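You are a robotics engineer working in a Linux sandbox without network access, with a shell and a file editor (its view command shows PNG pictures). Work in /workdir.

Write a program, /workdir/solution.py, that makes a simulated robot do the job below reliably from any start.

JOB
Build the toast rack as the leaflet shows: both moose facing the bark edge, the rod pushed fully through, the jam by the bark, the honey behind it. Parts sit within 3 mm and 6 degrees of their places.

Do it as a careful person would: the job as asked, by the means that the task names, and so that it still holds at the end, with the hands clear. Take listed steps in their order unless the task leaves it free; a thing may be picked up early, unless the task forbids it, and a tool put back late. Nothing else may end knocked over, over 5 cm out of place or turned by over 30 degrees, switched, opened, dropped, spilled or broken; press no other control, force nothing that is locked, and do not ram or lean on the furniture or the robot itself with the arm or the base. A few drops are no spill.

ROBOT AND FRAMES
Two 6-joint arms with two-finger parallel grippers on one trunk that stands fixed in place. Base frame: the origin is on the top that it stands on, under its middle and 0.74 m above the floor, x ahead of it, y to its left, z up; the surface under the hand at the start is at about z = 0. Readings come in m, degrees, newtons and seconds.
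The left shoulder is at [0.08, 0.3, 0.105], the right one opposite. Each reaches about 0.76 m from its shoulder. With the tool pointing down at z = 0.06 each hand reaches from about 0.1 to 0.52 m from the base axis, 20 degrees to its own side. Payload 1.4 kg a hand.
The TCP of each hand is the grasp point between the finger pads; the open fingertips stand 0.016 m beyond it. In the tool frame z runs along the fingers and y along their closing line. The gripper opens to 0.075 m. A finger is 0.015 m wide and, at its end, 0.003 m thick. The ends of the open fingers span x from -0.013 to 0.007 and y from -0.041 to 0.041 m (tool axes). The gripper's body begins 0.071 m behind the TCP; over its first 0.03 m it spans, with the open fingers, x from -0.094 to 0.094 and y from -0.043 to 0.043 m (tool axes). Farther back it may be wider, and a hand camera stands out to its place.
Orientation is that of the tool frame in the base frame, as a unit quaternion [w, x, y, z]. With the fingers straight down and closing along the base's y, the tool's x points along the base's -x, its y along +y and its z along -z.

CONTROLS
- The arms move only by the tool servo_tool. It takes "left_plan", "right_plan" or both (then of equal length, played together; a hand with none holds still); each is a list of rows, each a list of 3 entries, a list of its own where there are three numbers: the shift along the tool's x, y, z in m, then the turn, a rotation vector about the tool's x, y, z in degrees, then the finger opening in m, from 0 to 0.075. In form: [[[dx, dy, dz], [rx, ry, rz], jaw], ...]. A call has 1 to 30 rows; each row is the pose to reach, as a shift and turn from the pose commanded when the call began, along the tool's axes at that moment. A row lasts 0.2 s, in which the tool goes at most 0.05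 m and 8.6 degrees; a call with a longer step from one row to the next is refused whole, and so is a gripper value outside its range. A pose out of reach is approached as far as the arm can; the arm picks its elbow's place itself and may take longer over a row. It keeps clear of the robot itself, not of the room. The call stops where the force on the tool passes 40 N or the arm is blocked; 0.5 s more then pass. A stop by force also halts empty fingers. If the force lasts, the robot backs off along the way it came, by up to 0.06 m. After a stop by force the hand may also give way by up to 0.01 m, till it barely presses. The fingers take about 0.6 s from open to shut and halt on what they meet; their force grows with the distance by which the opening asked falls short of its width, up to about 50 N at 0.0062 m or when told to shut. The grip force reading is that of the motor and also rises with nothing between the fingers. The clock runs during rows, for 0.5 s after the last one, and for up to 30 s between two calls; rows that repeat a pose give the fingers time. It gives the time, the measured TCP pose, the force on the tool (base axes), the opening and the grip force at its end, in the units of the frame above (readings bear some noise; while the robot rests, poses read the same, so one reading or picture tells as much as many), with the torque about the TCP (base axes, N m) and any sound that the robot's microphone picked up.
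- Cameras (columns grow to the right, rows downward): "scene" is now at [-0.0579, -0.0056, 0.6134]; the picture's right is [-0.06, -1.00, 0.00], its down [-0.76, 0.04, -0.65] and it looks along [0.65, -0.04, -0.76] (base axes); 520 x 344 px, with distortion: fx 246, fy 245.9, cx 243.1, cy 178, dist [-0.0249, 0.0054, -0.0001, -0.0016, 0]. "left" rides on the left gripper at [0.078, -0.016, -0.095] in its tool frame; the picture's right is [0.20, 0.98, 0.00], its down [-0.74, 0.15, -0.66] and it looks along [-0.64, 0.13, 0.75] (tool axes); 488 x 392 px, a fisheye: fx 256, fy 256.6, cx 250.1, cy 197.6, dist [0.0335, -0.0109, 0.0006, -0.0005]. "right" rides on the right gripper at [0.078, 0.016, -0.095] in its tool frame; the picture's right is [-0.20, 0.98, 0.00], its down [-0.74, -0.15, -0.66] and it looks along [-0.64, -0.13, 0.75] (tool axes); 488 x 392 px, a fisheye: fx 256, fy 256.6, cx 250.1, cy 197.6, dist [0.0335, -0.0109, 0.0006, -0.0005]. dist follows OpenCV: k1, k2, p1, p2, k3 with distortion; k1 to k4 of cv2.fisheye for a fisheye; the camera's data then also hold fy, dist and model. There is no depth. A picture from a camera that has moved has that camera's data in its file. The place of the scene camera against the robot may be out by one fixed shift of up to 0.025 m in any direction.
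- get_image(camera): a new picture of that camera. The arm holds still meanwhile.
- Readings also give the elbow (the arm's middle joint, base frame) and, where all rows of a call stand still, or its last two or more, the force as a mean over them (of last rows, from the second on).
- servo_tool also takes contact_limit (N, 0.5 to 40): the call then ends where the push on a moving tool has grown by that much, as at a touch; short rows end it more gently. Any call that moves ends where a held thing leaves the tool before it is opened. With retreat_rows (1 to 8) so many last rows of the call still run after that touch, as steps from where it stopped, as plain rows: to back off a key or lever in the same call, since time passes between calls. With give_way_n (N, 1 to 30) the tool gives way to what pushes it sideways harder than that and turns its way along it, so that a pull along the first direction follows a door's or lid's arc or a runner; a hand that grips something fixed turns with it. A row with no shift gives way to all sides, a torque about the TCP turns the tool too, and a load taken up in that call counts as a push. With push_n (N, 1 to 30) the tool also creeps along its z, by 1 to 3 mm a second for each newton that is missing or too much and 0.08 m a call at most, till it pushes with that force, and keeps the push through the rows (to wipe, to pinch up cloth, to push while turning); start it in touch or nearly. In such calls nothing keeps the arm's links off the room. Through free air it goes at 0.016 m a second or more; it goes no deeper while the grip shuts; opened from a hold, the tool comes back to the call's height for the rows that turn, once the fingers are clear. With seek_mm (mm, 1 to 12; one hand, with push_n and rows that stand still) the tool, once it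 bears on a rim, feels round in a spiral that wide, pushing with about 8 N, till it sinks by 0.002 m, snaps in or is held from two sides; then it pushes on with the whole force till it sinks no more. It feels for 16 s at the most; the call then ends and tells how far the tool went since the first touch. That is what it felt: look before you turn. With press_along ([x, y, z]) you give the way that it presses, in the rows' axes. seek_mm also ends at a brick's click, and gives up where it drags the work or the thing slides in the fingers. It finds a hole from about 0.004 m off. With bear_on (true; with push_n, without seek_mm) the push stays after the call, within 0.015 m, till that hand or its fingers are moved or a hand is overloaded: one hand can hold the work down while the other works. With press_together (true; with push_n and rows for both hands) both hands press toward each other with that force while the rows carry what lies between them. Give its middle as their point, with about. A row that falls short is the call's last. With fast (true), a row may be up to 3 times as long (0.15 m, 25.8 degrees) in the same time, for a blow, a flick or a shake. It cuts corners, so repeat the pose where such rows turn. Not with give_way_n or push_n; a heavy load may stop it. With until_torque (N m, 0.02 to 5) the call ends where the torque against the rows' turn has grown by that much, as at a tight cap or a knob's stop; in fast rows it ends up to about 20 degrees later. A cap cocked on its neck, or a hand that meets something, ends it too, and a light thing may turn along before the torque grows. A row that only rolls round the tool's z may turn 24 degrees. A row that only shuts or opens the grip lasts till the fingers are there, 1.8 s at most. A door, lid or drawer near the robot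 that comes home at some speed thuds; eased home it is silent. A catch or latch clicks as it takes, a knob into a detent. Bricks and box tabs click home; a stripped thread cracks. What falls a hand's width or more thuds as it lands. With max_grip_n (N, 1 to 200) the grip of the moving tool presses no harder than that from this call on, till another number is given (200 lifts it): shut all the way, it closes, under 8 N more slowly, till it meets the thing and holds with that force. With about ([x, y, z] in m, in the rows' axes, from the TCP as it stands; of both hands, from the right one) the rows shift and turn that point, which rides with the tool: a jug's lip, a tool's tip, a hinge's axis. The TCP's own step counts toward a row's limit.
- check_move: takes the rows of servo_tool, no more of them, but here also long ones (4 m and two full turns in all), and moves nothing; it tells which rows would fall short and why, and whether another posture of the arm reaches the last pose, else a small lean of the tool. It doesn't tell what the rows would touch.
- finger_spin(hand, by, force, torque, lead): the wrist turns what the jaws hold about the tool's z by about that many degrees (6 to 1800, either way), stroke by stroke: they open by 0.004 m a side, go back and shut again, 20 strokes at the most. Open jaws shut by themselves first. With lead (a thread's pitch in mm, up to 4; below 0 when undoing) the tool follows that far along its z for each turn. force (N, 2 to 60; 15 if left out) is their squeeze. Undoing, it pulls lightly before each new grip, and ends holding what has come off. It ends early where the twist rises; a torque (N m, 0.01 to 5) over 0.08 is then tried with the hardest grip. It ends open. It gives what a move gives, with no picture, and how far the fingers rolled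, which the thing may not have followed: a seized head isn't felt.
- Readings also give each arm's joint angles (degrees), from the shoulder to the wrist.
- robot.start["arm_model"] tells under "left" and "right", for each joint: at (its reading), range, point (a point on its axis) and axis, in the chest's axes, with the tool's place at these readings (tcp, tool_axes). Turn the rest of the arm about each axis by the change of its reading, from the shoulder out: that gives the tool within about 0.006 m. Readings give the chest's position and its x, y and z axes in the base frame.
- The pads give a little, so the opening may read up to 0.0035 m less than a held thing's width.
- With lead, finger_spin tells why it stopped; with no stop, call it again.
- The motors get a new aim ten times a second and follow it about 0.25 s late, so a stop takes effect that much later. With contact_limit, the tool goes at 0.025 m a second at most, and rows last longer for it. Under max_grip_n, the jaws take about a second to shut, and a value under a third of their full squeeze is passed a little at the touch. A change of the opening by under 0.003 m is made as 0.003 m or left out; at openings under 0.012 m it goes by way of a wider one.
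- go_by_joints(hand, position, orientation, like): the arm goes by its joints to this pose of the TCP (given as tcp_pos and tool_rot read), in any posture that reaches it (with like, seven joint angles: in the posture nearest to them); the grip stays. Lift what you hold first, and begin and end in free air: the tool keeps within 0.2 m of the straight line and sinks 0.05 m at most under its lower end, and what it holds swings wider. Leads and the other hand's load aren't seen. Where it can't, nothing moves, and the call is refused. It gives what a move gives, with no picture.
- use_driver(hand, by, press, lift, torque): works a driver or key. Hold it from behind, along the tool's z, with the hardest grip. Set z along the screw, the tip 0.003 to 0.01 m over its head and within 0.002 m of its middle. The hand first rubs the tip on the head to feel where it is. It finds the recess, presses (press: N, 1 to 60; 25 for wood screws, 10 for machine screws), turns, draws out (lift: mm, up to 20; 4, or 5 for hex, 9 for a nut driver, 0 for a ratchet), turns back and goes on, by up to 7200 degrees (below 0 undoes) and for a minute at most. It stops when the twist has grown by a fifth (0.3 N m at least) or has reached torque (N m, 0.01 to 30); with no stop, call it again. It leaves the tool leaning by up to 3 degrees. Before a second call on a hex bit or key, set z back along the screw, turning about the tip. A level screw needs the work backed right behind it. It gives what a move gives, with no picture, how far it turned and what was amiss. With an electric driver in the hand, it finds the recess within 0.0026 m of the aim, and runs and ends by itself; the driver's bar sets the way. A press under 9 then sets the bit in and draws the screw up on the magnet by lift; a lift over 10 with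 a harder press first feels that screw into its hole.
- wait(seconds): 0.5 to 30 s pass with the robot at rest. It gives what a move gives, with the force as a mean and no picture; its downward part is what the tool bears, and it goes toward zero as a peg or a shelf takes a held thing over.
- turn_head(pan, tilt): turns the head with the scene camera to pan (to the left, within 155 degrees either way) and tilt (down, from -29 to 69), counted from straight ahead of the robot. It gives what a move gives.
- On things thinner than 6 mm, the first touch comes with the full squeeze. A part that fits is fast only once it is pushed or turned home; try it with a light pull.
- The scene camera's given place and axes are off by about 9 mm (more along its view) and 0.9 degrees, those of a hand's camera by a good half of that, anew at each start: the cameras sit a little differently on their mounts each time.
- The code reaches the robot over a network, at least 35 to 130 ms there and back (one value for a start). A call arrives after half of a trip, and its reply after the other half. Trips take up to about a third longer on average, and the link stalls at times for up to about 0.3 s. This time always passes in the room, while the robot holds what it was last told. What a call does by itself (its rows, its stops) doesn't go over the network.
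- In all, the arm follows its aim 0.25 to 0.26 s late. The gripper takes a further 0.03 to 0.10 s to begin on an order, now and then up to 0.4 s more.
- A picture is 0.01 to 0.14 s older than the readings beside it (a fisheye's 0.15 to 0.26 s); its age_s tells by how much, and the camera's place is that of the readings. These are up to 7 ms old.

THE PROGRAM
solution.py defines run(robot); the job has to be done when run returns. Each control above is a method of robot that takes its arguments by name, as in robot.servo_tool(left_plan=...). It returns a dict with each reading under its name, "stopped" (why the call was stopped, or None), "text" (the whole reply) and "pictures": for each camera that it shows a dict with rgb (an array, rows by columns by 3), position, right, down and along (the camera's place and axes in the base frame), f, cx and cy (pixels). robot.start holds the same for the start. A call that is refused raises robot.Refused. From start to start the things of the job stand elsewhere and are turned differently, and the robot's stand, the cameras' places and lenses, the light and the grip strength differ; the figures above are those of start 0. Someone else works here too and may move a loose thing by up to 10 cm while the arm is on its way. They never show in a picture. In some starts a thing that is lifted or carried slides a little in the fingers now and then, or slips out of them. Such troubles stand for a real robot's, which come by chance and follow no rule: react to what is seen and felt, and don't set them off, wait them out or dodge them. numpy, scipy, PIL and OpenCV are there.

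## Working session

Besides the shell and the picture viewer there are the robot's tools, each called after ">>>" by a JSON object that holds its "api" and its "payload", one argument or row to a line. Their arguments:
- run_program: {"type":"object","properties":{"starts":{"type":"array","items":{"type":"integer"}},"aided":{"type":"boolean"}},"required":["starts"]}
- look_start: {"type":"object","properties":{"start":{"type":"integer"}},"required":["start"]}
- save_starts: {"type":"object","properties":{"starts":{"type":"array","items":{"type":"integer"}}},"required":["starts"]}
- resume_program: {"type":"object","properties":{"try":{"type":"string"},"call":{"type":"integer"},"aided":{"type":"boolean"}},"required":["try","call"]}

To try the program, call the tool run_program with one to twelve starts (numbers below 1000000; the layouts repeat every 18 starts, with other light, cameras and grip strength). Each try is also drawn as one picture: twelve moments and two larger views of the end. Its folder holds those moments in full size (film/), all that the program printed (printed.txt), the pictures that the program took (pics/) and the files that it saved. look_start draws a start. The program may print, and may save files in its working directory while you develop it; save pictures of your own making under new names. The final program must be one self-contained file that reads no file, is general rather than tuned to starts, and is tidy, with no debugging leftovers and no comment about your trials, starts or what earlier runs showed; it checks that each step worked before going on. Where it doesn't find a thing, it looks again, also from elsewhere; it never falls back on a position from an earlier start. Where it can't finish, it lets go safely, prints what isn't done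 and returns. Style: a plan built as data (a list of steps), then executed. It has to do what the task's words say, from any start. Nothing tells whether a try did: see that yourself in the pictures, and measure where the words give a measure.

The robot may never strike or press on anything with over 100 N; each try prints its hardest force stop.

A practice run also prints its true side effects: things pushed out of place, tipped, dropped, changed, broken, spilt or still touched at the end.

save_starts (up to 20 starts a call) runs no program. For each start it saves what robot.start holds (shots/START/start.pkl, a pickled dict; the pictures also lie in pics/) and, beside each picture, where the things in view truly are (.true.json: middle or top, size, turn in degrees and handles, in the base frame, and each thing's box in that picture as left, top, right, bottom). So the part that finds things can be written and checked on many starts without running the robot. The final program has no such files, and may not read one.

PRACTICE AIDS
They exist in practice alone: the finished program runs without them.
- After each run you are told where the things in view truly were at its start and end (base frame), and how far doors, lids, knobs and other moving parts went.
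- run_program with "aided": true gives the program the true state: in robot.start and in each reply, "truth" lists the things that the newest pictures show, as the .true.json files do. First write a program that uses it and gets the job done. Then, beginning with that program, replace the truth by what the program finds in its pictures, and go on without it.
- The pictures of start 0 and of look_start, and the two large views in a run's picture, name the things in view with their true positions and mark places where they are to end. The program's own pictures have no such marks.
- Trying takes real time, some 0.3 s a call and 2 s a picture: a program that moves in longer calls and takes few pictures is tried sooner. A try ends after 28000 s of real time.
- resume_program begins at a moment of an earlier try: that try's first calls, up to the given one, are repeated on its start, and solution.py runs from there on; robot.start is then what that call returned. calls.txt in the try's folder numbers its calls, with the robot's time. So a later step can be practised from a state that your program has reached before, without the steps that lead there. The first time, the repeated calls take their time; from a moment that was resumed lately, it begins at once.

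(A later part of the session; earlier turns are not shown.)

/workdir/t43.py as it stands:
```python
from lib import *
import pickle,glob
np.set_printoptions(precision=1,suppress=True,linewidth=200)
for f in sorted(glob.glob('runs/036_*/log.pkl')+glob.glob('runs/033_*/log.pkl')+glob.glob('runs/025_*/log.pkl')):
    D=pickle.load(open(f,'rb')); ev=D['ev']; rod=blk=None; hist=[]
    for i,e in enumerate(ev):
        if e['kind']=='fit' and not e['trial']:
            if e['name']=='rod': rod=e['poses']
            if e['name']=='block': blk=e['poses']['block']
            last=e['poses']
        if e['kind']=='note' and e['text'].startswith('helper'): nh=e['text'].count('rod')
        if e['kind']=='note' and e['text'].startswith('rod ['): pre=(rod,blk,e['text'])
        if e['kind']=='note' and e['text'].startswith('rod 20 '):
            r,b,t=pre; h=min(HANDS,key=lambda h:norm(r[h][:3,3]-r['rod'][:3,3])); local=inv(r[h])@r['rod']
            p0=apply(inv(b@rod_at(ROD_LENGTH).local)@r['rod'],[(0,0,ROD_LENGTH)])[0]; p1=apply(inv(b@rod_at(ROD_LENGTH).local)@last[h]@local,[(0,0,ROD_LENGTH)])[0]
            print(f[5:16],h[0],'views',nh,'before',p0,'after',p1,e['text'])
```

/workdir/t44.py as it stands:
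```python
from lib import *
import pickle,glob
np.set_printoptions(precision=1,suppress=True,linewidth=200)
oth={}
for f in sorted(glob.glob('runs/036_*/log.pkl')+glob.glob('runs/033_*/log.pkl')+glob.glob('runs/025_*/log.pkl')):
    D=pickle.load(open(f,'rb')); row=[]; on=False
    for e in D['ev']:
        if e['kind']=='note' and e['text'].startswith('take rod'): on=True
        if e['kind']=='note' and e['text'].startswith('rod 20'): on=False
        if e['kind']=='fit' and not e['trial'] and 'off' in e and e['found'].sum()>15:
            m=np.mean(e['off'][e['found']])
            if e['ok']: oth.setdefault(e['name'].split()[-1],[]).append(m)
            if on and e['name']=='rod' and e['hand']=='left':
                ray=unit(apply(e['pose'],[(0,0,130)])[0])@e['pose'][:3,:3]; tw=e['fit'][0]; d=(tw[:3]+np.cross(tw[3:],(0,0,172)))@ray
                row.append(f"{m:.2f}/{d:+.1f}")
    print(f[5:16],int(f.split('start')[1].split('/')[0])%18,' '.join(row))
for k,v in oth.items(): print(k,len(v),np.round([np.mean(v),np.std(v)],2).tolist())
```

```bash
cd /workdir; sed -i "s#glob.glob('runs/036_\*/log.pkl')+glob.glob('runs/033_\*/log.pkl')+glob.glob('runs/025_\*/log.pkl')#glob.glob('runs/'+__import__('sys').argv[1]+'_*/log.pkl')#" t43.py t44.py; python t43.py 037; python t44.py 037 | head -4; python show.py 037_start88 notes 355 440 | cut -c1-150 | head -30; python show.py 037_start85 notes | grep -v 'hover\|before\|# at\|way in\|down\|height\|shut' | cut -c1-150 | head -50
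```

```text
037_start67 r views 2 before [ 0.   0.4 -6.4] after [-0.6  0.  20.1] rod 20 20.09 [1.7, -0.1, -1.2]
037_start73 r views 3 before [-0.3 -0.6 -6.7] after [-0.9  1.6 18.9] rod 20 18.86 [-0.8, 0.1, -1.6]
037_start85 r views 2 before [ 0.5 -0.  -7.4] after [ 1.2  0.2 21. ] rod 20 20.99 [1.6, -0.7, -0.3]
037_start88 r views 2 before [-0.3 -0.5 -6.3] after [-1.1  1.3 19.4] rod 20 19.38 [2.0, -0.1, -0.8]
037_start67 13 -0.65/+2.1 -0.08/-1.3 0.31/+0.3
037_start73 1 -0.75/+9.2 -0.74/+0.6 0.12/-0.1 -0.17/-0.1 -0.37/-0.1 -0.12/-0.1 -0.23/-0.0
037_start85 13 -0.60/+0.4 0.11/+0.5 0.20/+0.2
037_start88 16 -0.60/+0.9 -0.11/-3.4 0.06/+0.3
355 # before ['honey']
358 # at ['honey'] [ 1.1 -0.6 -1.2  0.3  0.2 -0. ]
359 # shut 41.7
361 # pass (array([407.6, 135.4, 216.8]), array([ 0.,  0., 20.]), array([ 0.7,  0.1, -0.7]), 'block')
368 # before ['honey']
371 # at [] [-0.9 -0.8 -0.7  0.3 -0.2  0.2]
372 # shut 43.5
385 # second opinion True 2 [ 1.7  0.1  0.7 -0.9  3.8 -0. ]
389 # way in ['block']
399 # second opinion True 2 [-0.5 -0.7 -4.9 -1.7  4.9 -0.1]
403 # way in ['block']
406 # hover 0 0 [-1.4  2.   4.2  0.5  0.2 -0. ]
409 # hover 0 0 [-0.1  1.  -1.1  0.5  0.2 -0.1]
410 # STOP 9 (right hand): the force on the tool changed by as much as  []
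410 # down 4.48 [0.1, -2.1, -1.0]
411 # STOP 5 (right hand): the force on the tool changed by as much as  []
411 # onward [ 2.7 -0.6  8.2 -0.2 -0.9 -0. ] [-1.1, -1.1, 0.4]
412 # height 8.12
423 # second opinion True 2 [-0.3 -1.2 -4.3 -2.7  7.9 -0.1]
427 # way in ['block', 'honey']
430 # hover 0 0 [-0.4 -0.3  1.8  0.1 -0.3  0.2]
431 # STOP 7 (right hand): the force on the tool changed by as much as  []
431 # down 0.93 [-1.2, 0.6, 0.8]
432 # STOP 2 (right hand): it sank and bears again, or is held from two []
432 # height 3.53
436 # placed honey ['honey'] [ 0.1  0.2  0.  -0.4 -0.1  0. ]
77 # loose jam [261.6 215.9  25. ] True [259.5 201.2  34. ] [0. 1. 0.] [ 0. -0.  1.] None
86 # loose honey [378.9 307.6  25. ] True [382.  307.3  32.3] [-0.  1. -0.] [0. 0. 1.] None
86 # take first moose 1 left [ 0.  0. 49.] [ 0.2  0.  -1. ] 6.0 block
112 # placed first moose ['first moose'] [-0.1 -0.2  0.4 -0.3 -0.1  0.1]
112 # take second small fir 1 right [ 0.  0. 70.] [ 0.2  0.  -1. ] 6.0 block
138 # STOP 12 (right hand): the force on the tool changed by as much as []
142 # placed second small fir ['second small fir'] [ 0.1 -0.3 -0.4 -0.1  0.1  0.4]
142 # take first small fir 1 right [ 0.  0. 46.] [-0.4  0.  -0.9] 6.0 block
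171 # placed first small fir ['first small fir'] [ 0.  -0.2  0.9  0.   0.1 -0.2]
171 # take second medium fir 1 right [ 0.  0. 64.] [ 0.4  0.  -0.9] 6.0 block
200 # placed second medium fir ['second medium fir'] [ 0.1 -0.1  0.3 -0.   0.3 -0.3]
200 # take first medium fir 1 right [ 0.  0. 64.] [-0.4  0.  -0.9] 6.0 block
223 # placed first medium fir ['first medium fir'] [-0.  -0.1  0.6 -0.1  0.  -0.6]
223 # take tall fir 1 right [ 0.  0. 76.] [-0.9  0.  -0.3] 6.0 block
256 # STOP 8 (right hand): the force on the tool changed by as much as  []
267 # second opinion True 2 [ 3.6 -0.2 -3.  -0.1 -1.8 -0.3]
286 # STOP 7 (right hand): the force on the tool changed by as much as  []
287 # onward [-0.4 -0.8 -0.8 -0.   0.3 -0.1] [-2.2, -1.5, 3.3]
291 # placed tall fir ['tall fir'] [ 0.  -0.1  0.5  0.   0.  -0. ]
294 # take second moose 1 left [ 0.  0. 49.] [ 0.7  0.  -0.7] 6.0 fir board
324 # placed second moose ['second moose'] [ 0.  -0.1 -0.9 -0.4 -0.  -0.2]
324 # take second moose 0.69 right [-22.   0.  67.] [ 0.1  0.  -1. ] 6.0 block
357 # placed second moose ['second moose'] [-0.1  0.   0.2 -0.2  0.  -0.2]
357 # take rod 0.95 right [ -0.   -5.8 -12.6] [0.  1.  0.3] 18.0 block
376 # helper ['block', 'second moose', 'rod', 'second moose', 'rod']
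379 # rod [ 0.5  0.  -1.4  0.2  0.1 -0.4]
383 # rod 20 20.99 [1.6, -0.7, -0.3]
386 # rod 50 49.46 [1.2, -0.2, -0.9]
389 # rod 82 80.96 [1.7, -0.3, -1.4]
392 # rod 115 113.72 [0.7, 0.6, -1.3]
396 # left ['rod'] [  0.3   0.1 -57.5   0.2   0.2   0. ]
404 # push 6.0 [3.1 0.5 2.4]
409 # pushed ['rod'] [-0.9  0.7 -0.9  0.3  0.2  0. ]
412 # pushed ['rod', 'block'] [-0.8  0.6 -0.9  0.3  0.1  0. ]
412 # take jam 0.76 left [ 0.  0. 20.] [ 0. -0. -1.] 42.6 block
440 # placed jam ['jam'] [ 0.4 -1.2 -1.3  1.   0.8 -0. ]
440 # take honey 0.8 left [ 0.  0. 20.] [ 0.  0. -1.] 42.6 block
457 # STOP 7 (left hand): the force on the tool changed by as much as w []
458 # STOP 2 (left hand): it sank and bears again, or is held from two  []
462 # placed honey ['honey'] [ 1.2  0.4 -1.8 -1.2  1.3  0. ]
475 # inspect {'first moose': 4, 'second moose': 4, 'tall fir': 4, 'first small fir': 4, 'second small fir': 3, 'first medium fir': 3, 'second medium 
477 # The toast rack is built.
```

>>> {"api": "run_program", "payload": {
  "starts": [92,93,94,95,96,97,98,99,112,113,114,115]
}}

```text
start 92: the program ran to its end; ended at 624 s after 405 calls; force stops 0; side effects: none; picture: runs/038_start92/film.png
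truly, at the start (base frame, m): slotted maple block middle [0.318, 0.212, 0.017], turned -90.0 degrees; moose end panel middle [0.35, 0.544, 0.065], turned -91.0 degrees; small fir divider middle [0.321, -0.018, 0.058], turned -95.0 degrees; medium fir divider middle [0.405, -0.026, 0.068], turned -95.0 degrees; tall fir divider middle [0.432, 0.426, 0.078], turned -91.0 degrees; medium fir divider middle [0.394, -0.142, 0.068], turned -95.0 degrees; small fir divider middle [0.31, -0.134, 0.058], turned -95.0 degrees; moose end panel middle [0.347, 0.428, 0.065], turned -91.0 degrees; brass tie rod middle [0.216, -0.067, 0.027], turned -95.0 degrees; mini jam jar middle [0.253, 0.457, 0.035], turned -166.0 degrees; mini honey jar middle [0.347, 0.63, 0.025], turned 108.0 degrees; cracker pack middle [0.28, -0.437, 0.011], turned -88.0 degrees; moose parts board middle [0.343, 0.486, 0.013], turned -91.0 degrees; fir parts board middle [0.31, -0.076, 0.014], turned -95.0 degrees; marshmallow pack middle [0.18, -0.453, 0.012], turned -94.0 degrees; brown pizza box left lid wing middle [0.383, -0.562, 0.002], turned to 0.0 degrees (shut 90.0, open 0.0)
truly, at the end (base frame, m): slotted maple block middle [0.318, 0.212, 0.017], turned -90.0 degrees; moose end panel middle [0.319, 0.099, 0.073], turned 0.0 degrees; small fir divider middle [0.319, 0.125, 0.066], turned 0.0 degrees; medium fir divider middle [0.319, 0.151, 0.076], turned 0.0 degrees; tall fir divider middle [0.319, 0.177, 0.086], turned 180.0 degrees; medium fir divider middle [0.319, 0.203, 0.076], turned 0.0 degrees; small fir divider middle [0.32, 0.228, 0.066], turned 0.0 degrees; moose end panel middle [0.32, 0.254, 0.073], turned 0.0 degrees; brass tie rod middle [0.32, 0.171, 0.044], turned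 -90.0 degrees; mini jam jar middle [0.29, 0.309, 0.045], turned -67.0 degrees; mini honey jar middle [0.348, 0.309, 0.045], turned 167.0 degrees; cracker pack middle [0.28, -0.437, 0.011], turned -88.0 degrees; marshmallow pack middle [0.18, -0.453, 0.012], turned -94.0 degrees; moose parts board middle [0.343, 0.486, 0.013], turned -91.0 degrees; brown pizza box left back ear middle [0.276, -0.552, 0.002], turned to 0.0 degrees (shut 90.0, open 0.0); milk chocolate middle [0.095, -0.455, 0.008], turned -87.0 degrees
truly, parts that move: brown pizza box left lid wing turns from 90 (shut) to 0 (open) degrees: 0 at the start, 0 to 0 on the way, 0 at the end; brown pizza box lid turns from 90 (shut) to 0 (open) degrees: 0 at the start, 0 to 0 on the way, 0 at the end; brown pizza box left back ear turns from 90 (shut) to 0 (open) degrees: 0 at the start, 0 to 0 on the way, 0 at the end; brown pizza box left side turns from 90 (shut) to 0 (open) degrees: 0 at the start, 0 to 0 on the way, 0 at the end; brown pizza box back wall turns from 90 (shut) to 0 (open) degrees: -0 at the start, -0 to -0 on the way, -0 at the end
405 The toast rack is built.
cpu 40 calls 406 time 624

start 93: the program ran to its end; ended at 727 s after 455 calls; force stops 0; side effects: none; picture: runs/038_start93/film.png
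truly, at the start (base frame, m): slotted maple block middle [0.319, 0.113, 0.017], turned -84.0 degrees; moose end panel middle [0.34, 0.448, 0.065], turned -90.0 degrees; small fir divider middle [0.357, -0.111, 0.058], turned -94.0 degrees; medium fir divider middle [0.442, -0.116, 0.068], turned -94.0 degrees; tall fir divider middle [0.425, 0.332, 0.078], turned -90.0 degrees; medium fir divider middle [0.435, -0.232, 0.068], turned -94.0 degrees; small fir divider middle [0.35, -0.227, 0.058], turned -94.0 degrees; moose end panel middle [0.34, 0.332, 0.065], turned -90.0 degrees; brass tie rod middle [0.255, -0.163, 0.027], turned -94.0 degrees; mini jam jar middle [0.433, 0.216, 0.025], turned 3.0 degrees; mini honey jar middle [0.175, 0.459, 0.025], turned -84.0 degrees; fir parts board middle [0.349, -0.169, 0.014], turned -94.0 degrees; moose parts board middle [0.335, 0.39, 0.013], turned -90.0 degrees; leaflet middle [0.597, 0.085, 0.133], turned -89.0 degrees; cracker pack middle [0.28, -0.537, 0.011], turned -88.0 degrees; brown pizza box left lid wing middle [0.383, -0.662, 0.002], turned to 0.0 degrees (shut 90.0, open 0.0)
truly, at the end (base frame, m): slotted maple block middle [0.319, 0.113, 0.017], turned -84.0 degrees; moose end panel middle [0.315, 0.155, 0.073], turned 6.0 degrees; small fir divider middle [0.318, 0.13, 0.066], turned 6.0 degrees; medium fir divider middle [0.326, 0.053, 0.076], turned -174.0 degrees; tall fir divider middle [0.323, 0.078, 0.086], turned -174.0 degrees; medium fir divider middle [0.32, 0.104, 0.076], turned -174.0 degrees; small fir divider middle [0.329, 0.027, 0.066], turned -174.0 degrees; moose end panel middle [0.332, 0.001, 0.073], turned 6.0 degrees; brass tie rod middle [0.324, 0.073, 0.044], turned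 -84.0 degrees; mini jam jar middle [0.28, 0.207, 0.045], turned 120.0 degrees; mini honey jar middle [0.338, 0.213, 0.045], turned -107.0 degrees; moose parts board middle [0.335, 0.39, 0.013], turned -90.0 degrees; cracker pack middle [0.28, -0.537, 0.011], turned -88.0 degrees; marshmallow pack middle [0.18, -0.553, 0.012], turned -94.0 degrees; fir parts board middle [0.349, -0.169, 0.014], turned -94.0 degrees; milk chocolate middle [0.095, -0.555, 0.008], turned -87.0 degrees
truly, parts that move: brown pizza box left lid wing turns from 90 (shut) to 0 (open) degrees: 0 at the start, 0 to 0 on the way, 0 at the end; brown pizza box left back ear turns from 90 (shut) to 0 (open) degrees: 0 at the start, 0 to 0 on the way, 0 at the end; brown pizza box left side turns from 90 (shut) to 0 (open) degrees: 0 at the start, 0 to 0 on the way, 0 at the end
455 The toast rack is built.
cpu 53 calls 456 time 727

start 94: the program ran to its end; ended at 834 s after 534 calls; force stops 0; side effects: none; picture: runs/038_start94/film.png
truly, at the start (base frame, m): slotted maple block middle [0.319, 0.118, 0.017], turned -91.0 degrees; moose end panel middle [0.339, 0.452, 0.065], turned -95.0 degrees; small fir divider middle [0.353, -0.112, 0.058], turned -83.0 degrees; medium fir divider middle [0.437, -0.102, 0.068], turned -83.0 degrees; tall fir divider middle [0.413, 0.329, 0.078], turned -95.0 degrees; medium fir divider middle [0.452, -0.217, 0.068], turned -83.0 degrees; small fir divider middle [0.367, -0.227, 0.058], turned -83.0 degrees; moose end panel middle [0.329, 0.337, 0.065], turned -95.0 degrees; brass tie rod middle [0.261, -0.182, 0.027], turned -83.0 degrees; mini jam jar middle [0.226, 0.493, 0.035], turned 1.0 degrees; mini honey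 jar middle [0.193, 0.157, 0.025], turned 156.0 degrees; moose parts board middle [0.329, 0.395, 0.013], turned -95.0 degrees; fir parts board middle [0.355, -0.17, 0.014], turned -83.0 degrees; cracker pack middle [0.28, -0.537, 0.011], turned -88.0 degrees; marshmallow pack middle [0.18, -0.553, 0.012], turned -94.0 degrees; brown pizza box left lid wing middle [0.383, -0.662, 0.002], turned to 0.0 degrees (shut 90.0, open 0.0)
truly, at the end (base frame, m): slotted maple block middle [0.319, 0.12, 0.017], turned -91.0 degrees; moose end panel middle [0.318, 0.007, 0.073], turned -1.0 degrees; small fir divider middle [0.32, 0.136, 0.066], turned -1.0 degrees; medium fir divider middle [0.32, 0.111, 0.076], turned -1.0 degrees; tall fir divider middle [0.319, 0.084, 0.086], turned 179.0 degrees; medium fir divider middle [0.319, 0.059, 0.076], turned -1.0 degrees; small fir divider middle [0.318, 0.033, 0.066], turned 179.0 degrees; moose end panel middle [0.321, 0.162, 0.073], turned -1.0 degrees; brass tie rod middle [0.319, 0.079, 0.044], turned -91.0 degrees; mini jam jar middle [0.293, 0.218, 0.045], turned 41.0 degrees; mini honey jar middle [0.35, 0.216, 0.045], turned -45.0 degrees; moose parts board middle [0.329, 0.395, 0.013], turned -95.0 degrees; cracker pack middle [0.28, -0.537, 0.011], turned -88.0 degrees; marshmallow pack middle [0.18, -0.553, 0.012], turned -94.0 degrees; fir parts board middle [0.355, -0.17, 0.014], turned -83.0 degrees; milk chocolate middle [0.095, -0.555, 0.008], turned -87.0 degrees
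truly, parts that move: brown pizza box left lid wing turns from 90 (shut) to 0 (open) degrees: 0 at the start, 0 to 0 on the way, 0 at the end; brown pizza box left back ear turns from 90 (shut) to 0 (open) degrees: 0 at the start, 0 to 0 on the way, 0 at the end; brown pizza box left side turns from 90 (shut) to 0 (open) degrees: 0 at the start, 0 to 0 on the way, 0 at the end
401 Setback at 'thread the rod through the panels': the rod caught on a panel
534 The toast rack is built.
cpu 60 calls 535 time 834

start 95: the program ran to its end; ended at 716 s after 470 calls; force stops 0; side effects: none; picture: runs/038_start95/film.png
truly, at the start (base frame, m): slotted maple block middle [0.34, 0.211, 0.017], turned -82.0 degrees; moose end panel middle [0.357, 0.552, 0.065], turned -92.0 degrees; small fir divider middle [0.311, -0.021, 0.058], turned -91.0 degrees; medium fir divider middle [0.396, -0.023, 0.068], turned -91.0 degrees; tall fir divider middle [0.438, 0.433, 0.078], turned -92.0 degrees; medium fir divider middle [0.394, -0.139, 0.068], turned -91.0 degrees; small fir divider middle [0.309, -0.137, 0.058], turned -91.0 degrees; moose end panel middle [0.353, 0.437, 0.065], turned -92.0 degrees; brass tie rod middle [0.211, -0.076, 0.027], turned -91.0 degrees; mini jam jar middle [0.496, 0.464, 0.025], turned -69.0 degrees; mini honey jar middle [0.203, 0.473, 0.029], turned -45.0 degrees; cracker pack middle [0.28, -0.437, 0.011], turned -88.0 degrees; moose parts board middle [0.35, 0.495, 0.013], turned -92.0 degrees; fir parts board middle [0.305, -0.079, 0.014], turned -91.0 degrees; marshmallow pack middle [0.18, -0.453, 0.012], turned -94.0 degrees; brown pizza box left lid wing middle [0.383, -0.562, 0.002], turned to 0.0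 degrees (shut 90.0, open 0.0)
truly, at the end (base frame, m): slotted maple block middle [0.34, 0.211, 0.017], turned -82.0 degrees; moose end panel middle [0.358, 0.099, 0.073], turned 8.0 degrees; small fir divider middle [0.354, 0.124, 0.066], turned 8.0 degrees; medium fir divider middle [0.351, 0.15, 0.076], turned 8.0 degrees; tall fir divider middle [0.347, 0.176, 0.086], turned -172.0 degrees; medium fir divider middle [0.343, 0.202, 0.076], turned -172.0 degrees; small fir divider middle [0.339, 0.227, 0.066], turned 9.0 degrees; moose end panel middle [0.335, 0.253, 0.073], turned 8.0 degrees; brass tie rod middle [0.348, 0.17, 0.044], turned -82.0 degrees; mini jam jar middle [0.3, 0.303, 0.045], turned -85.0 degrees; mini honey jar middle [0.356, 0.31, 0.045], turned -37.0 degrees; cracker pack middle [0.28, -0.437, 0.011], turned -88.0 degrees; marshmallow pack middle [0.18, -0.453, 0.012], turned -94.0 degrees; moose parts board middle [0.35, 0.495, 0.013], turned -92.0 degrees; brown pizza box left back ear middle [0.276, -0.552, 0.002], turned to 0.0 degrees (shut 90.0, open 0.0); brown pizza box left lid wing middle [0.383, -0.562, 0.002], turned to 0.0 degrees (shut 90.0, open 0.0)
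truly, parts that move: brown pizza box left lid wing turns from 90 (shut) to 0 (open) degrees: 0 at the start, 0 to 0 on the way, 0 at the end; brown pizza box lid turns from 90 (shut) to 0 (open) degrees: 0 at the start, 0 to 0 on the way, 0 at the end; brown pizza box left back ear turns from 90 (shut) to 0 (open) degrees: 0 at the start, 0 to 0 on the way, 0 at the end; brown pizza box left side turns from 90 (shut) to 0 (open) degrees: 0 at the start, 0 to 0 on the way, 0 at the end
374 Setback at 'set the jam into the well by the bark': the jam slipped out of the left hand
470 The toast rack is built.
cpu 49 calls 471 time 716

start 96: the program ran to its end; ended at 955 s after 579 calls; force stops 0; side effects: none; picture: runs/038_start96/film.png
truly, at the start (base frame, m): slotted maple block middle [0.315, 0.105, 0.017], turned -90.0 degrees; moose end panel middle [0.339, 0.451, 0.065], turned -89.0 degrees; small fir divider middle [0.328, -0.118, 0.058], turned -87.0 degrees; medium fir divider middle [0.413, -0.113, 0.068], turned -87.0 degrees; tall fir divider middle [0.426, 0.337, 0.078], turned -89.0 degrees; medium fir divider middle [0.42, -0.229, 0.068], turned -87.0 degrees; small fir divider middle [0.335, -0.234, 0.058], turned -87.0 degrees; moose end panel middle [0.341, 0.335, 0.065], turned -89.0 degrees; brass tie rod middle [0.233, -0.182, 0.027], turned -86.0 degrees; mini jam jar middle [0.181, 0.319, 0.025], turned 135.0 degrees; mini honey jar middle [0.463, 0.194, 0.025], turned -103.0 degrees; fir parts board middle [0.327, -0.176, 0.014], turned -87.0 degrees; moose parts board middle [0.335, 0.393, 0.013], turned -89.0 degrees; leaflet middle [0.609, 0.071, 0.133], turned -88.0 degrees; cracker pack middle [0.28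, -0.537, 0.011], turned -88.0 degrees; marshmallow pack middle [0.18, -0.553, 0.012], turned -94.0 degrees
truly, at the end (base frame, m): slotted maple block middle [0.314, 0.105, 0.017], turned -89.0 degrees; moose end panel middle [0.315, 0.147, 0.073], turned 0.0 degrees; small fir divider middle [0.315, 0.121, 0.066], turned 1.0 degrees; medium fir divider middle [0.316, 0.044, 0.076], turned -179.0 degrees; tall fir divider middle [0.316, 0.069, 0.086], turned -179.0 degrees; medium fir divider middle [0.315, 0.096, 0.076], turned -179.0 degrees; small fir divider middle [0.316, 0.017, 0.066], turned -179.0 degrees; moose end panel middle [0.317, -0.008, 0.073], turned 1.0 degrees; brass tie rod middle [0.316, 0.063, 0.044], turned -90.0 degrees; mini jam jar middle [0.287, 0.202, 0.045], turned -165.0 degrees; mini honey jar middle [0.343, 0.202, 0.045], turned 18.0 degrees; moose parts board middle [0.335, 0.393, 0.013], turned -89.0 degrees; cracker pack middle [0.28, -0.537, 0.011], turned -88.0 degrees; marshmallow pack middle [0.18, -0.553, 0.012], turned -94.0 degrees; fir parts board middle [0.327, -0.176, 0.014], turned -87.0 degrees; milk chocolate middle [0.095, -0.555, 0.008], turned -87.0 degrees
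truly, parts that move: brown pizza box left back ear turns from 90 (shut) to 0 (open) degrees: 0 at the start, 0 to 0 on the way, 0 at the end
307 Setback at 'thread the rod through the panels': the rod slipped out of the right hand
455 Setback at 'set the jam into the well by the bark': the jam slipped out of the left hand
579 The toast rack is built.
cpu 101 calls 580 time 954

start 97: the program ran to its end; ended at 613 s after 409 calls; force stops 0; side effects: none; picture: runs/038_start97/film.png
truly, at the start (base frame, m): slotted maple block middle [0.299, 0.125, 0.017], turned -91.0 degrees; moose end panel middle [0.321, 0.456, 0.065], turned -95.0 degrees; small fir divider middle [0.346, -0.101, 0.058], turned -87.0 degrees; medium fir divider middle [0.431, -0.097, 0.068], turned -87.0 degrees; tall fir divider middle [0.396, 0.334, 0.078], turned -95.0 degrees; medium fir divider middle [0.437, -0.213, 0.068], turned -87.0 degrees; small fir divider middle [0.352, -0.217, 0.058], turned -87.0 degrees; moose end panel middle [0.312, 0.34, 0.065], turned -95.0 degrees; brass tie rod middle [0.25, -0.164, 0.027], turned -87.0 degrees; mini jam jar middle [0.275, 0.515, 0.035], turned -132.0 degrees; mini honey jar middle [0.256, 0.4, 0.035], turned 131.0 degrees; moose parts board middle [0.311, 0.399, 0.013], turned -95.0 degrees; fir parts board middle [0.344, -0.159, 0.014], turned -87.0 degrees; cracker pack middle [0.28, -0.537, 0.011], turned -88.0 degrees; marshmallow pack middle [0.18, -0.553, 0.012], turned -94.0 degrees; brown pizza box left lid wing middle [0.383, -0.662, 0.002], turned to 0.0 degrees (shut 90.0, open 0.0)
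truly, at the end (base frame, m): slotted maple block middle [0.299, 0.125, 0.017], turned -91.0 degrees; moose end panel middle [0.299, 0.012, 0.073], turned -1.0 degrees; small fir divider middle [0.3, 0.142, 0.066], turned 0.0 degrees; medium fir divider middle [0.3, 0.064, 0.076], turned 179.0 degrees; tall fir divider middle [0.3, 0.09, 0.086], turned 179.0 degrees; medium fir divider middle [0.3, 0.116, 0.076], turned 179.0 degrees; small fir divider middle [0.299, 0.038, 0.066], turned 179.0 degrees; moose end panel middle [0.301, 0.168, 0.073], turned -1.0 degrees; brass tie rod middle [0.3, 0.084, 0.044], turned -90.0 degrees; mini jam jar middle [0.271, 0.222, 0.045], turned -162.0 degrees; mini honey jar middle [0.329, 0.222, 0.045], turned 71.0 degrees; moose parts board middle [0.311, 0.399, 0.013], turned -95.0 degrees; cracker pack middle [0.28, -0.537, 0.011], turned -88.0 degrees; marshmallow pack middle [0.18, -0.553, 0.012], turned -94.0 degrees; fir parts board middle [0.344, -0.159, 0.014], turned -87.0 degrees; milk chocolate middle [0.095, -0.555, 0.008], turned -87.0 degrees
truly, parts that move: brown pizza box left lid wing turns from 90 (shut) to 0 (open) degrees: 0 at the start, 0 to 0 on the way, 0 at the end; brown pizza box left back ear turns from 90 (shut) to 0 (open) degrees: 0 at the start, 0 to 0 on the way, 0 at the end
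409 The toast rack is built.
cpu 41 calls 410 time 613

start 98: the program ran to its end; ended at 654 s after 415 calls; force stops 0; side effects: none; picture: runs/038_start98/film.png
truly, at the start (base frame, m): slotted maple block middle [0.347, 0.022, 0.017], turned -93.0 degrees; moose end panel middle [0.34, 0.348, 0.065], turned -90.0 degrees; small fir divider middle [0.323, -0.201, 0.058], turned -86.0 degrees; medium fir divider middle [0.408, -0.195, 0.068], turned -86.0 degrees; tall fir divider middle [0.425, 0.232, 0.078], turned -90.0 degrees; medium fir divider middle [0.415, -0.311, 0.068], turned -86.0 degrees; small fir divider middle [0.331, -0.316, 0.058], turned -86.0 degrees; moose end panel middle [0.34, 0.232, 0.065], turned -90.0 degrees; brass tie rod middle [0.228, -0.265, 0.027], turned -86.0 degrees; mini jam jar middle [0.184, 0.28, 0.025], turned 73.0 degrees; mini honey jar middle [0.17, 0.143, 0.025], turned 77.0 degrees; moose parts board middle [0.335, 0.29, 0.013], turned -90.0 degrees; fir parts board middle [0.322, -0.259, 0.014], turned -86.0 degrees; leaflet middle [0.598, 0.026, 0.133], turned -87.0 degrees; cracker pack middle [0.28, -0.637, 0.011], turned -88.0 degrees; marshmallow pack middle [0.18, -0.653, 0.012], turned -94.0 degrees
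truly, at the end (base frame, m): slotted maple block middle [0.347, 0.022, 0.017], turned -93.0 degrees; moose end panel middle [0.35, 0.065, 0.073], turned -3.0 degrees; small fir divider middle [0.343, -0.065, 0.066], turned 177.0 degrees; medium fir divider middle [0.345, -0.039, 0.076], turned 177.0 degrees; tall fir divider middle [0.346, -0.013, 0.086], turned 177.0 degrees; medium fir divider middle [0.348, 0.013, 0.076], turned -3.0 degrees; small fir divider middle [0.349, 0.038, 0.066], turned -3.0 degrees; moose end panel middle [0.341, -0.091, 0.073], turned -3.0 degrees; brass tie rod middle [0.346, -0.019, 0.044], turned -94.0 degrees; mini jam jar middle [0.326, 0.121, 0.045], turned 87.0 degrees; mini honey jar middle [0.382, 0.117, 0.045], turned 171.0 degrees; fir parts board middle [0.322, -0.259, 0.014], turned -86.0 degrees; moose parts board middle [0.335, 0.29, 0.013], turned -90.0 degrees; cracker pack middle [0.28, -0.637, 0.011], turned -88.0 degrees; marshmallow pack middle [0.18, -0.653, 0.012], turned -94.0 degrees; milk chocolate middle [0.095, -0.655, 0.008], turned -87.0 degrees
truly, parts that move: brown pizza box left lid wing turns from 90 (shut) to 0 (open) degrees: 0 at the start, 0 to 0 on the way, 0 at the end
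415 The toast rack is built.
cpu 50 calls 416 time 654

start 99: the program ran to its end; ended at 631 s after 406 calls; force stops 0; side effects: none; picture: runs/038_start99/film.png
truly, at the start (base frame, m): slotted maple block middle [0.339, 0.203, 0.017], turned -97.0 degrees; moose end panel middle [0.327, 0.557, 0.065], turned -93.0 degrees; small fir divider middle [0.355, -0.02, 0.058], turned -92.0 degrees; medium fir divider middle [0.44, -0.023, 0.068], turned -92.0 degrees; tall fir divider middle [0.405, 0.436, 0.078], turned -93.0 degrees; medium fir divider middle [0.436, -0.139, 0.068], turned -92.0 degrees; small fir divider middle [0.351, -0.135, 0.058], turned -92.0 degrees; moose end panel middle [0.32, 0.441, 0.065], turned -93.0 degrees; brass tie rod middle [0.254, -0.073, 0.027], turned -92.0 degrees; mini jam jar middle [0.195, 0.64, 0.029], turned -146.0 degrees; mini honey jar middle [0.202, 0.415, 0.035], turned 132.0 degrees; moose parts board middle [0.319, 0.499, 0.013], turned -93.0 degrees; cracker pack middle [0.28, -0.437, 0.011], turned -88.0 degrees; fir parts board middle [0.348, -0.077, 0.014], turned -92.0 degrees; marshmallow pack middle [0.18, -0.453, 0.012], turned -94.0 degrees; brown pizza box left lid wing middle [0.383, -0.562, 0.002], turned to 0.0 degrees (shut 90.0, open 0.0)
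truly, at the end (base frame, m): slotted maple block middle [0.339, 0.203, 0.017], turned -97.0 degrees; moose end panel middle [0.327, 0.091, 0.073], turned -7.0 degrees; small fir divider middle [0.343, 0.219, 0.066], turned -7.0 degrees; medium fir divider middle [0.34, 0.194, 0.076], turned -7.0 degrees; tall fir divider middle [0.336, 0.168, 0.086], turned 173.0 degrees; medium fir divider middle [0.333, 0.142, 0.076], turned -7.0 degrees; small fir divider middle [0.33, 0.116, 0.066], turned -7.0 degrees; moose end panel middle [0.346, 0.245, 0.073], turned -7.0 degrees; brass tie rod middle [0.335, 0.162, 0.044], turned -97.0 degrees; mini jam jar middle [0.323, 0.303, 0.045], turned -162.0 degrees; mini honey jar middle [0.381, 0.295, 0.045], turned 114.0 degrees; cracker pack middle [0.28, -0.437, 0.011], turned -88.0 degrees; marshmallow pack middle [0.18, -0.453, 0.012], turned -94.0 degrees; moose parts board middle [0.319, 0.499, 0.013], turned -93.0 degrees; brown pizza box left back ear middle [0.276, -0.552, 0.002], turned to 0.0 degrees (shut 90.0, open 0.0); milk chocolate middle [0.095, -0.455, 0.008], turned -87.0 degrees
truly, parts that move: brown pizza box left lid wing turns from 90 (shut) to 0 (open) degrees: 0 at the start, 0 to 0 on the way, 0 at the end; brown pizza box lid turns from 90 (shut) to 0 (open) degrees: 0 at the start, 0 to 0 on the way, 0 at the end; brown pizza box left back ear turns from 90 (shut) to 0 (open) degrees: 0 at the start, 0 to 0 on the way, 0 at the end; brown pizza box left side turns from 90 (shut) to 0 (open) degrees: 0 at the start, 0 to 0 on the way, 0 at the end
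406 The toast rack is built.
cpu 40 calls 407 time 631

start 112: the program ran to its end; ended at 675 s after 435 calls; force stops 0; side effects: none; picture: runs/038_start112/film.png
truly, at the start (base frame, m): slotted maple block middle [0.319, 0.118, 0.017], turned -91.0 degrees; moose end panel middle [0.339, 0.452, 0.065], turned -95.0 degrees; small fir divider middle [0.353, -0.112, 0.058], turned -83.0 degrees; medium fir divider middle [0.437, -0.102, 0.068], turned -83.0 degrees; tall fir divider middle [0.413, 0.329, 0.078], turned -95.0 degrees; medium fir divider middle [0.452, -0.217, 0.068], turned -83.0 degrees; small fir divider middle [0.367, -0.227, 0.058], turned -83.0 degrees; moose end panel middle [0.329, 0.337, 0.065], turned -95.0 degrees; brass tie rod middle [0.261, -0.182, 0.027], turned -83.0 degrees; mini jam jar middle [0.226, 0.493, 0.035], turned 1.0 degrees; mini honey jar middle [0.193, 0.157, 0.025], turned 156.0 degrees; moose parts board middle [0.329, 0.395, 0.013], turned -95.0 degrees; fir parts board middle [0.355, -0.17, 0.014], turned -83.0 degrees; cracker pack middle [0.28, -0.537, 0.011], turned -88.0 degrees; marshmallow pack middle [0.18, -0.553, 0.012], turned -94.0 degrees; brown pizza box left lid wing middle [0.383, -0.662, 0.002], turned to 0.0 degrees (shut 90.0, open 0.0)
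truly, at the end (base frame, m): slotted maple block middle [0.319, 0.118, 0.017], turned -91.0 degrees; moose end panel middle [0.317, 0.005, 0.073], turned -1.0 degrees; small fir divider middle [0.32, 0.134, 0.066], turned -1.0 degrees; medium fir divider middle [0.32, 0.109, 0.076], turned -1.0 degrees; tall fir divider middle [0.319, 0.082, 0.086], turned 179.0 degrees; medium fir divider middle [0.319, 0.056, 0.076], turned -1.0 degrees; small fir divider middle [0.318, 0.031, 0.066], turned 179.0 degrees; moose end panel middle [0.32, 0.16, 0.073], turned -1.0 degrees; brass tie rod middle [0.319, 0.077, 0.044], turned -91.0 degrees; mini jam jar middle [0.292, 0.215, 0.045], turned 22.0 degrees; mini honey jar middle [0.35, 0.215, 0.045], turned -43.0 degrees; moose parts board middle [0.329, 0.395, 0.013], turned -95.0 degrees; cracker pack middle [0.28, -0.537, 0.011], turned -88.0 degrees; marshmallow pack middle [0.18, -0.553, 0.012], turned -94.0 degrees; fir parts board middle [0.355, -0.17, 0.014], turned -83.0 degrees; milk chocolate middle [0.095, -0.555, 0.008], turned -87.0 degrees
truly, parts that move: brown pizza box left lid wing turns from 90 (shut) to 0 (open) degrees: 0 at the start, 0 to 0 on the way, 0 at the end; brown pizza box left side turns from 90 (shut) to 0 (open) degrees: 0 at the start, 0 to 0 on the way, 0 at the end; brown pizza box left back ear turns from 90 (shut) to 0 (open) degrees: 0 at the start, 0 to 0 on the way, 0 at the end
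299 Setback at 'thread the rod through the panels': the rod slipped out of the right hand
435 The toast rack is built.
cpu 51 calls 436 time 675

start 113: the program ran to its end; ended at 659 s after 452 calls; force stops 0; side effects: none; picture: runs/038_start113/film.png
truly, at the start (base frame, m): slotted maple block middle [0.34, 0.211, 0.017], turned -82.0 degrees; moose end panel middle [0.357, 0.552, 0.065], turned -92.0 degrees; small fir divider middle [0.311, -0.021, 0.058], turned -91.0 degrees; medium fir divider middle [0.396, -0.023, 0.068], turned -91.0 degrees; tall fir divider middle [0.438, 0.433, 0.078], turned -92.0 degrees; medium fir divider middle [0.394, -0.139, 0.068], turned -91.0 degrees; small fir divider middle [0.309, -0.137, 0.058], turned -91.0 degrees; moose end panel middle [0.353, 0.437, 0.065], turned -92.0 degrees; brass tie rod middle [0.211, -0.076, 0.027], turned -91.0 degrees; mini jam jar middle [0.496, 0.464, 0.025], turned -69.0 degrees; mini honey jar middle [0.203, 0.473, 0.029], turned -45.0 degrees; cracker pack middle [0.28, -0.437, 0.011], turned -88.0 degrees; moose parts board middle [0.35, 0.495, 0.013], turned -92.0 degrees; fir parts board middle [0.305, -0.079, 0.014], turned -91.0 degrees; marshmallow pack middle [0.18, -0.453, 0.012], turned -94.0 degrees; brown pizza box left lid wing middle [0.383, -0.562, 0.002], turned to 0.0 degrees (shut 90.0, open 0.0)
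truly, at the end (base frame, m): slotted maple block middle [0.34, 0.211, 0.017], turned -82.0 degrees; moose end panel middle [0.357, 0.099, 0.073], turned 8.0 degrees; small fir divider middle [0.354, 0.125, 0.066], turned 8.0 degrees; medium fir divider middle [0.35, 0.15, 0.076], turned 8.0 degrees; tall fir divider middle [0.346, 0.176, 0.086], turned -172.0 degrees; medium fir divider middle [0.343, 0.202, 0.076], turned -172.0 degrees; small fir divider middle [0.339, 0.227, 0.066], turned 8.0 degrees; moose end panel middle [0.335, 0.253, 0.073], turned 8.0 degrees; brass tie rod middle [0.347, 0.17, 0.044], turned -82.0 degrees; mini jam jar middle [0.299, 0.302, 0.045], turned -122.0 degrees; mini honey jar middle [0.357, 0.312, 0.045], turned -16.0 degrees; cracker pack middle [0.28, -0.437, 0.011], turned -88.0 degrees; marshmallow pack middle [0.18, -0.453, 0.012], turned -94.0 degrees; moose parts board middle [0.35, 0.495, 0.013], turned -92.0 degrees; brown pizza box left back ear middle [0.276, -0.552, 0.002], turned to 0.0 degrees (shut 90.0, open 0.0); milk chocolate middle [0.095, -0.455, 0.008], turned -87.0 degrees
truly, parts that move: brown pizza box left lid wing turns from 90 (shut) to 0 (open) degrees: 0 at the start, 0 to 0 on the way, 0 at the end; brown pizza box left back ear turns from 90 (shut) to 0 (open) degrees: 0 at the start, 0 to 0 on the way, 0 at the end; brown pizza box left side turns from 90 (shut) to 0 (open) degrees: 0 at the start, 0 to 0 on the way, 0 at the end
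452 The toast rack is built.
cpu 45 calls 453 time 659

start 114: the program ran to its end; ended at 644 s after 427 calls; force stops 0; side effects: none; picture: runs/038_start114/film.png
truly, at the start (base frame, m): slotted maple block middle [0.315, 0.105, 0.017], turned -90.0 degrees; moose end panel middle [0.339, 0.451, 0.065], turned -89.0 degrees; small fir divider middle [0.328, -0.118, 0.058], turned -87.0 degrees; medium fir divider middle [0.413, -0.113, 0.068], turned -87.0 degrees; tall fir divider middle [0.426, 0.337, 0.078], turned -89.0 degrees; medium fir divider middle [0.42, -0.229, 0.068], turned -87.0 degrees; small fir divider middle [0.335, -0.234, 0.058], turned -87.0 degrees; moose end panel middle [0.341, 0.335, 0.065], turned -89.0 degrees; brass tie rod middle [0.233, -0.182, 0.027], turned -86.0 degrees; mini jam jar middle [0.181, 0.319, 0.025], turned 135.0 degrees; mini honey jar middle [0.463, 0.194, 0.025], turned -103.0 degrees; fir parts board middle [0.327, -0.176, 0.014], turned -87.0 degrees; moose parts board middle [0.335, 0.393, 0.013], turned -89.0 degrees; leaflet middle [0.609, 0.071, 0.133], turned -88.0 degrees; cracker pack middle [0.28, -0.537, 0.011], turned -88.0 degrees; marshmallow pack middle [0.18, -0.553, 0.012], turned -94.0 degrees
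truly, at the end (base frame, m): slotted maple block middle [0.315, 0.105, 0.017], turned -90.0 degrees; moose end panel middle [0.316, 0.147, 0.073], turned 0.0 degrees; small fir divider middle [0.316, 0.122, 0.066], turned 1.0 degrees; medium fir divider middle [0.317, 0.044, 0.076], turned -180.0 degrees; tall fir divider middle [0.317, 0.07, 0.086], turned -180.0 degrees; medium fir divider middle [0.316, 0.096, 0.076], turned -180.0 degrees; small fir divider middle [0.317, 0.018, 0.066], turned -180.0 degrees; moose end panel middle [0.317, -0.008, 0.073], turned 0.0 degrees; brass tie rod middle [0.316, 0.064, 0.044], turned -90.0 degrees; mini jam jar middle [0.286, 0.202, 0.045], turned 96.0 degrees; mini honey jar middle [0.344, 0.203, 0.045], turned -2.0 degrees; moose parts board middle [0.335, 0.393, 0.013], turned -89.0 degrees; cracker pack middle [0.28, -0.537, 0.011], turned -88.0 degrees; marshmallow pack middle [0.18, -0.553, 0.012], turned -94.0 degrees; fir parts board middle [0.327, -0.176, 0.014], turned -87.0 degrees; milk chocolate middle [0.095, -0.555, 0.008], turned -87.0 degrees
truly, parts that move: brown pizza box left lid wing turns from 90 (shut) to 0 (open) degrees: 0 at the start, 0 to 0 on the way, 0 at the end; brown pizza box left back ear turns from 90 (shut) to 0 (open) degrees: 0 at the start, 0 to 0 on the way, 0 at the end
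362 Setback at 'set the jam into the well by the bark': the jam was not where it had been
427 The toast rack is built.
cpu 47 calls 428 time 644

start 115: the program ran to its end; ended at 753 s after 479 calls; force stops 0; side effects: none; picture: runs/038_start115/film.png
truly, at the start (base frame, m): slotted maple block middle [0.299, 0.125, 0.017], turned -91.0 degrees; moose end panel middle [0.321, 0.456, 0.065], turned -95.0 degrees; small fir divider middle [0.346, -0.101, 0.058], turned -87.0 degrees; medium fir divider middle [0.431, -0.097, 0.068], turned -87.0 degrees; tall fir divider middle [0.396, 0.334, 0.078], turned -95.0 degrees; medium fir divider middle [0.437, -0.213, 0.068], turned -87.0 degrees; small fir divider middle [0.352, -0.217, 0.058], turned -87.0 degrees; moose end panel middle [0.312, 0.34, 0.065], turned -95.0 degrees; brass tie rod middle [0.25, -0.164, 0.027], turned -87.0 degrees; mini jam jar middle [0.275, 0.515, 0.035], turned -132.0 degrees; mini honey jar middle [0.256, 0.4, 0.035], turned 131.0 degrees; moose parts board middle [0.311, 0.399, 0.013], turned -95.0 degrees; fir parts board middle [0.344, -0.159, 0.014], turned -87.0 degrees; cracker pack middle [0.28, -0.537, 0.011], turned -88.0 degrees; marshmallow pack middle [0.18, -0.553, 0.012], turned -94.0 degrees; brown pizza box left lid wing middle [0.383, -0.662, 0.002], turned to 0.0 degrees (shut 90.0, open 0.0)
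truly, at the end (base frame, m): slotted maple block middle [0.299, 0.125, 0.017], turned -91.0 degrees; moose end panel middle [0.299, 0.012, 0.073], turned -1.0 degrees; small fir divider middle [0.3, 0.142, 0.066], turned -1.0 degrees; medium fir divider middle [0.3, 0.064, 0.076], turned 179.0 degrees; tall fir divider middle [0.3, 0.09, 0.086], turned 179.0 degrees; medium fir divider middle [0.3, 0.116, 0.076], turned 179.0 degrees; small fir divider middle [0.299, 0.038, 0.066], turned 179.0 degrees; moose end panel middle [0.3, 0.168, 0.073], turned 0.0 degrees; brass tie rod middle [0.3, 0.084, 0.044], turned -91.0 degrees; mini jam jar middle [0.271, 0.222, 0.045], turned 138.0 degrees; mini honey jar middle [0.329, 0.223, 0.045], turned 121.0 degrees; moose parts board middle [0.311, 0.399, 0.013], turned -95.0 degrees; cracker pack middle [0.28, -0.537, 0.011], turned -88.0 degrees; marshmallow pack middle [0.18, -0.553, 0.012], turned -94.0 degrees; fir parts board middle [0.344, -0.159, 0.014], turned -87.0 degrees; milk chocolate middle [0.095, -0.555, 0.008], turned -87.0 degrees
truly, parts that move: brown pizza box left lid wing turns from 90 (shut) to 0 (open) degrees: 0 at the start, 0 to 0 on the way, 0 at the end; brown pizza box left back ear turns from 90 (shut) to 0 (open) degrees: 0 at the start, 0 to 0 on the way, 0 at the end
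479 The toast rack is built.
cpu 52 calls 480 time 753
```

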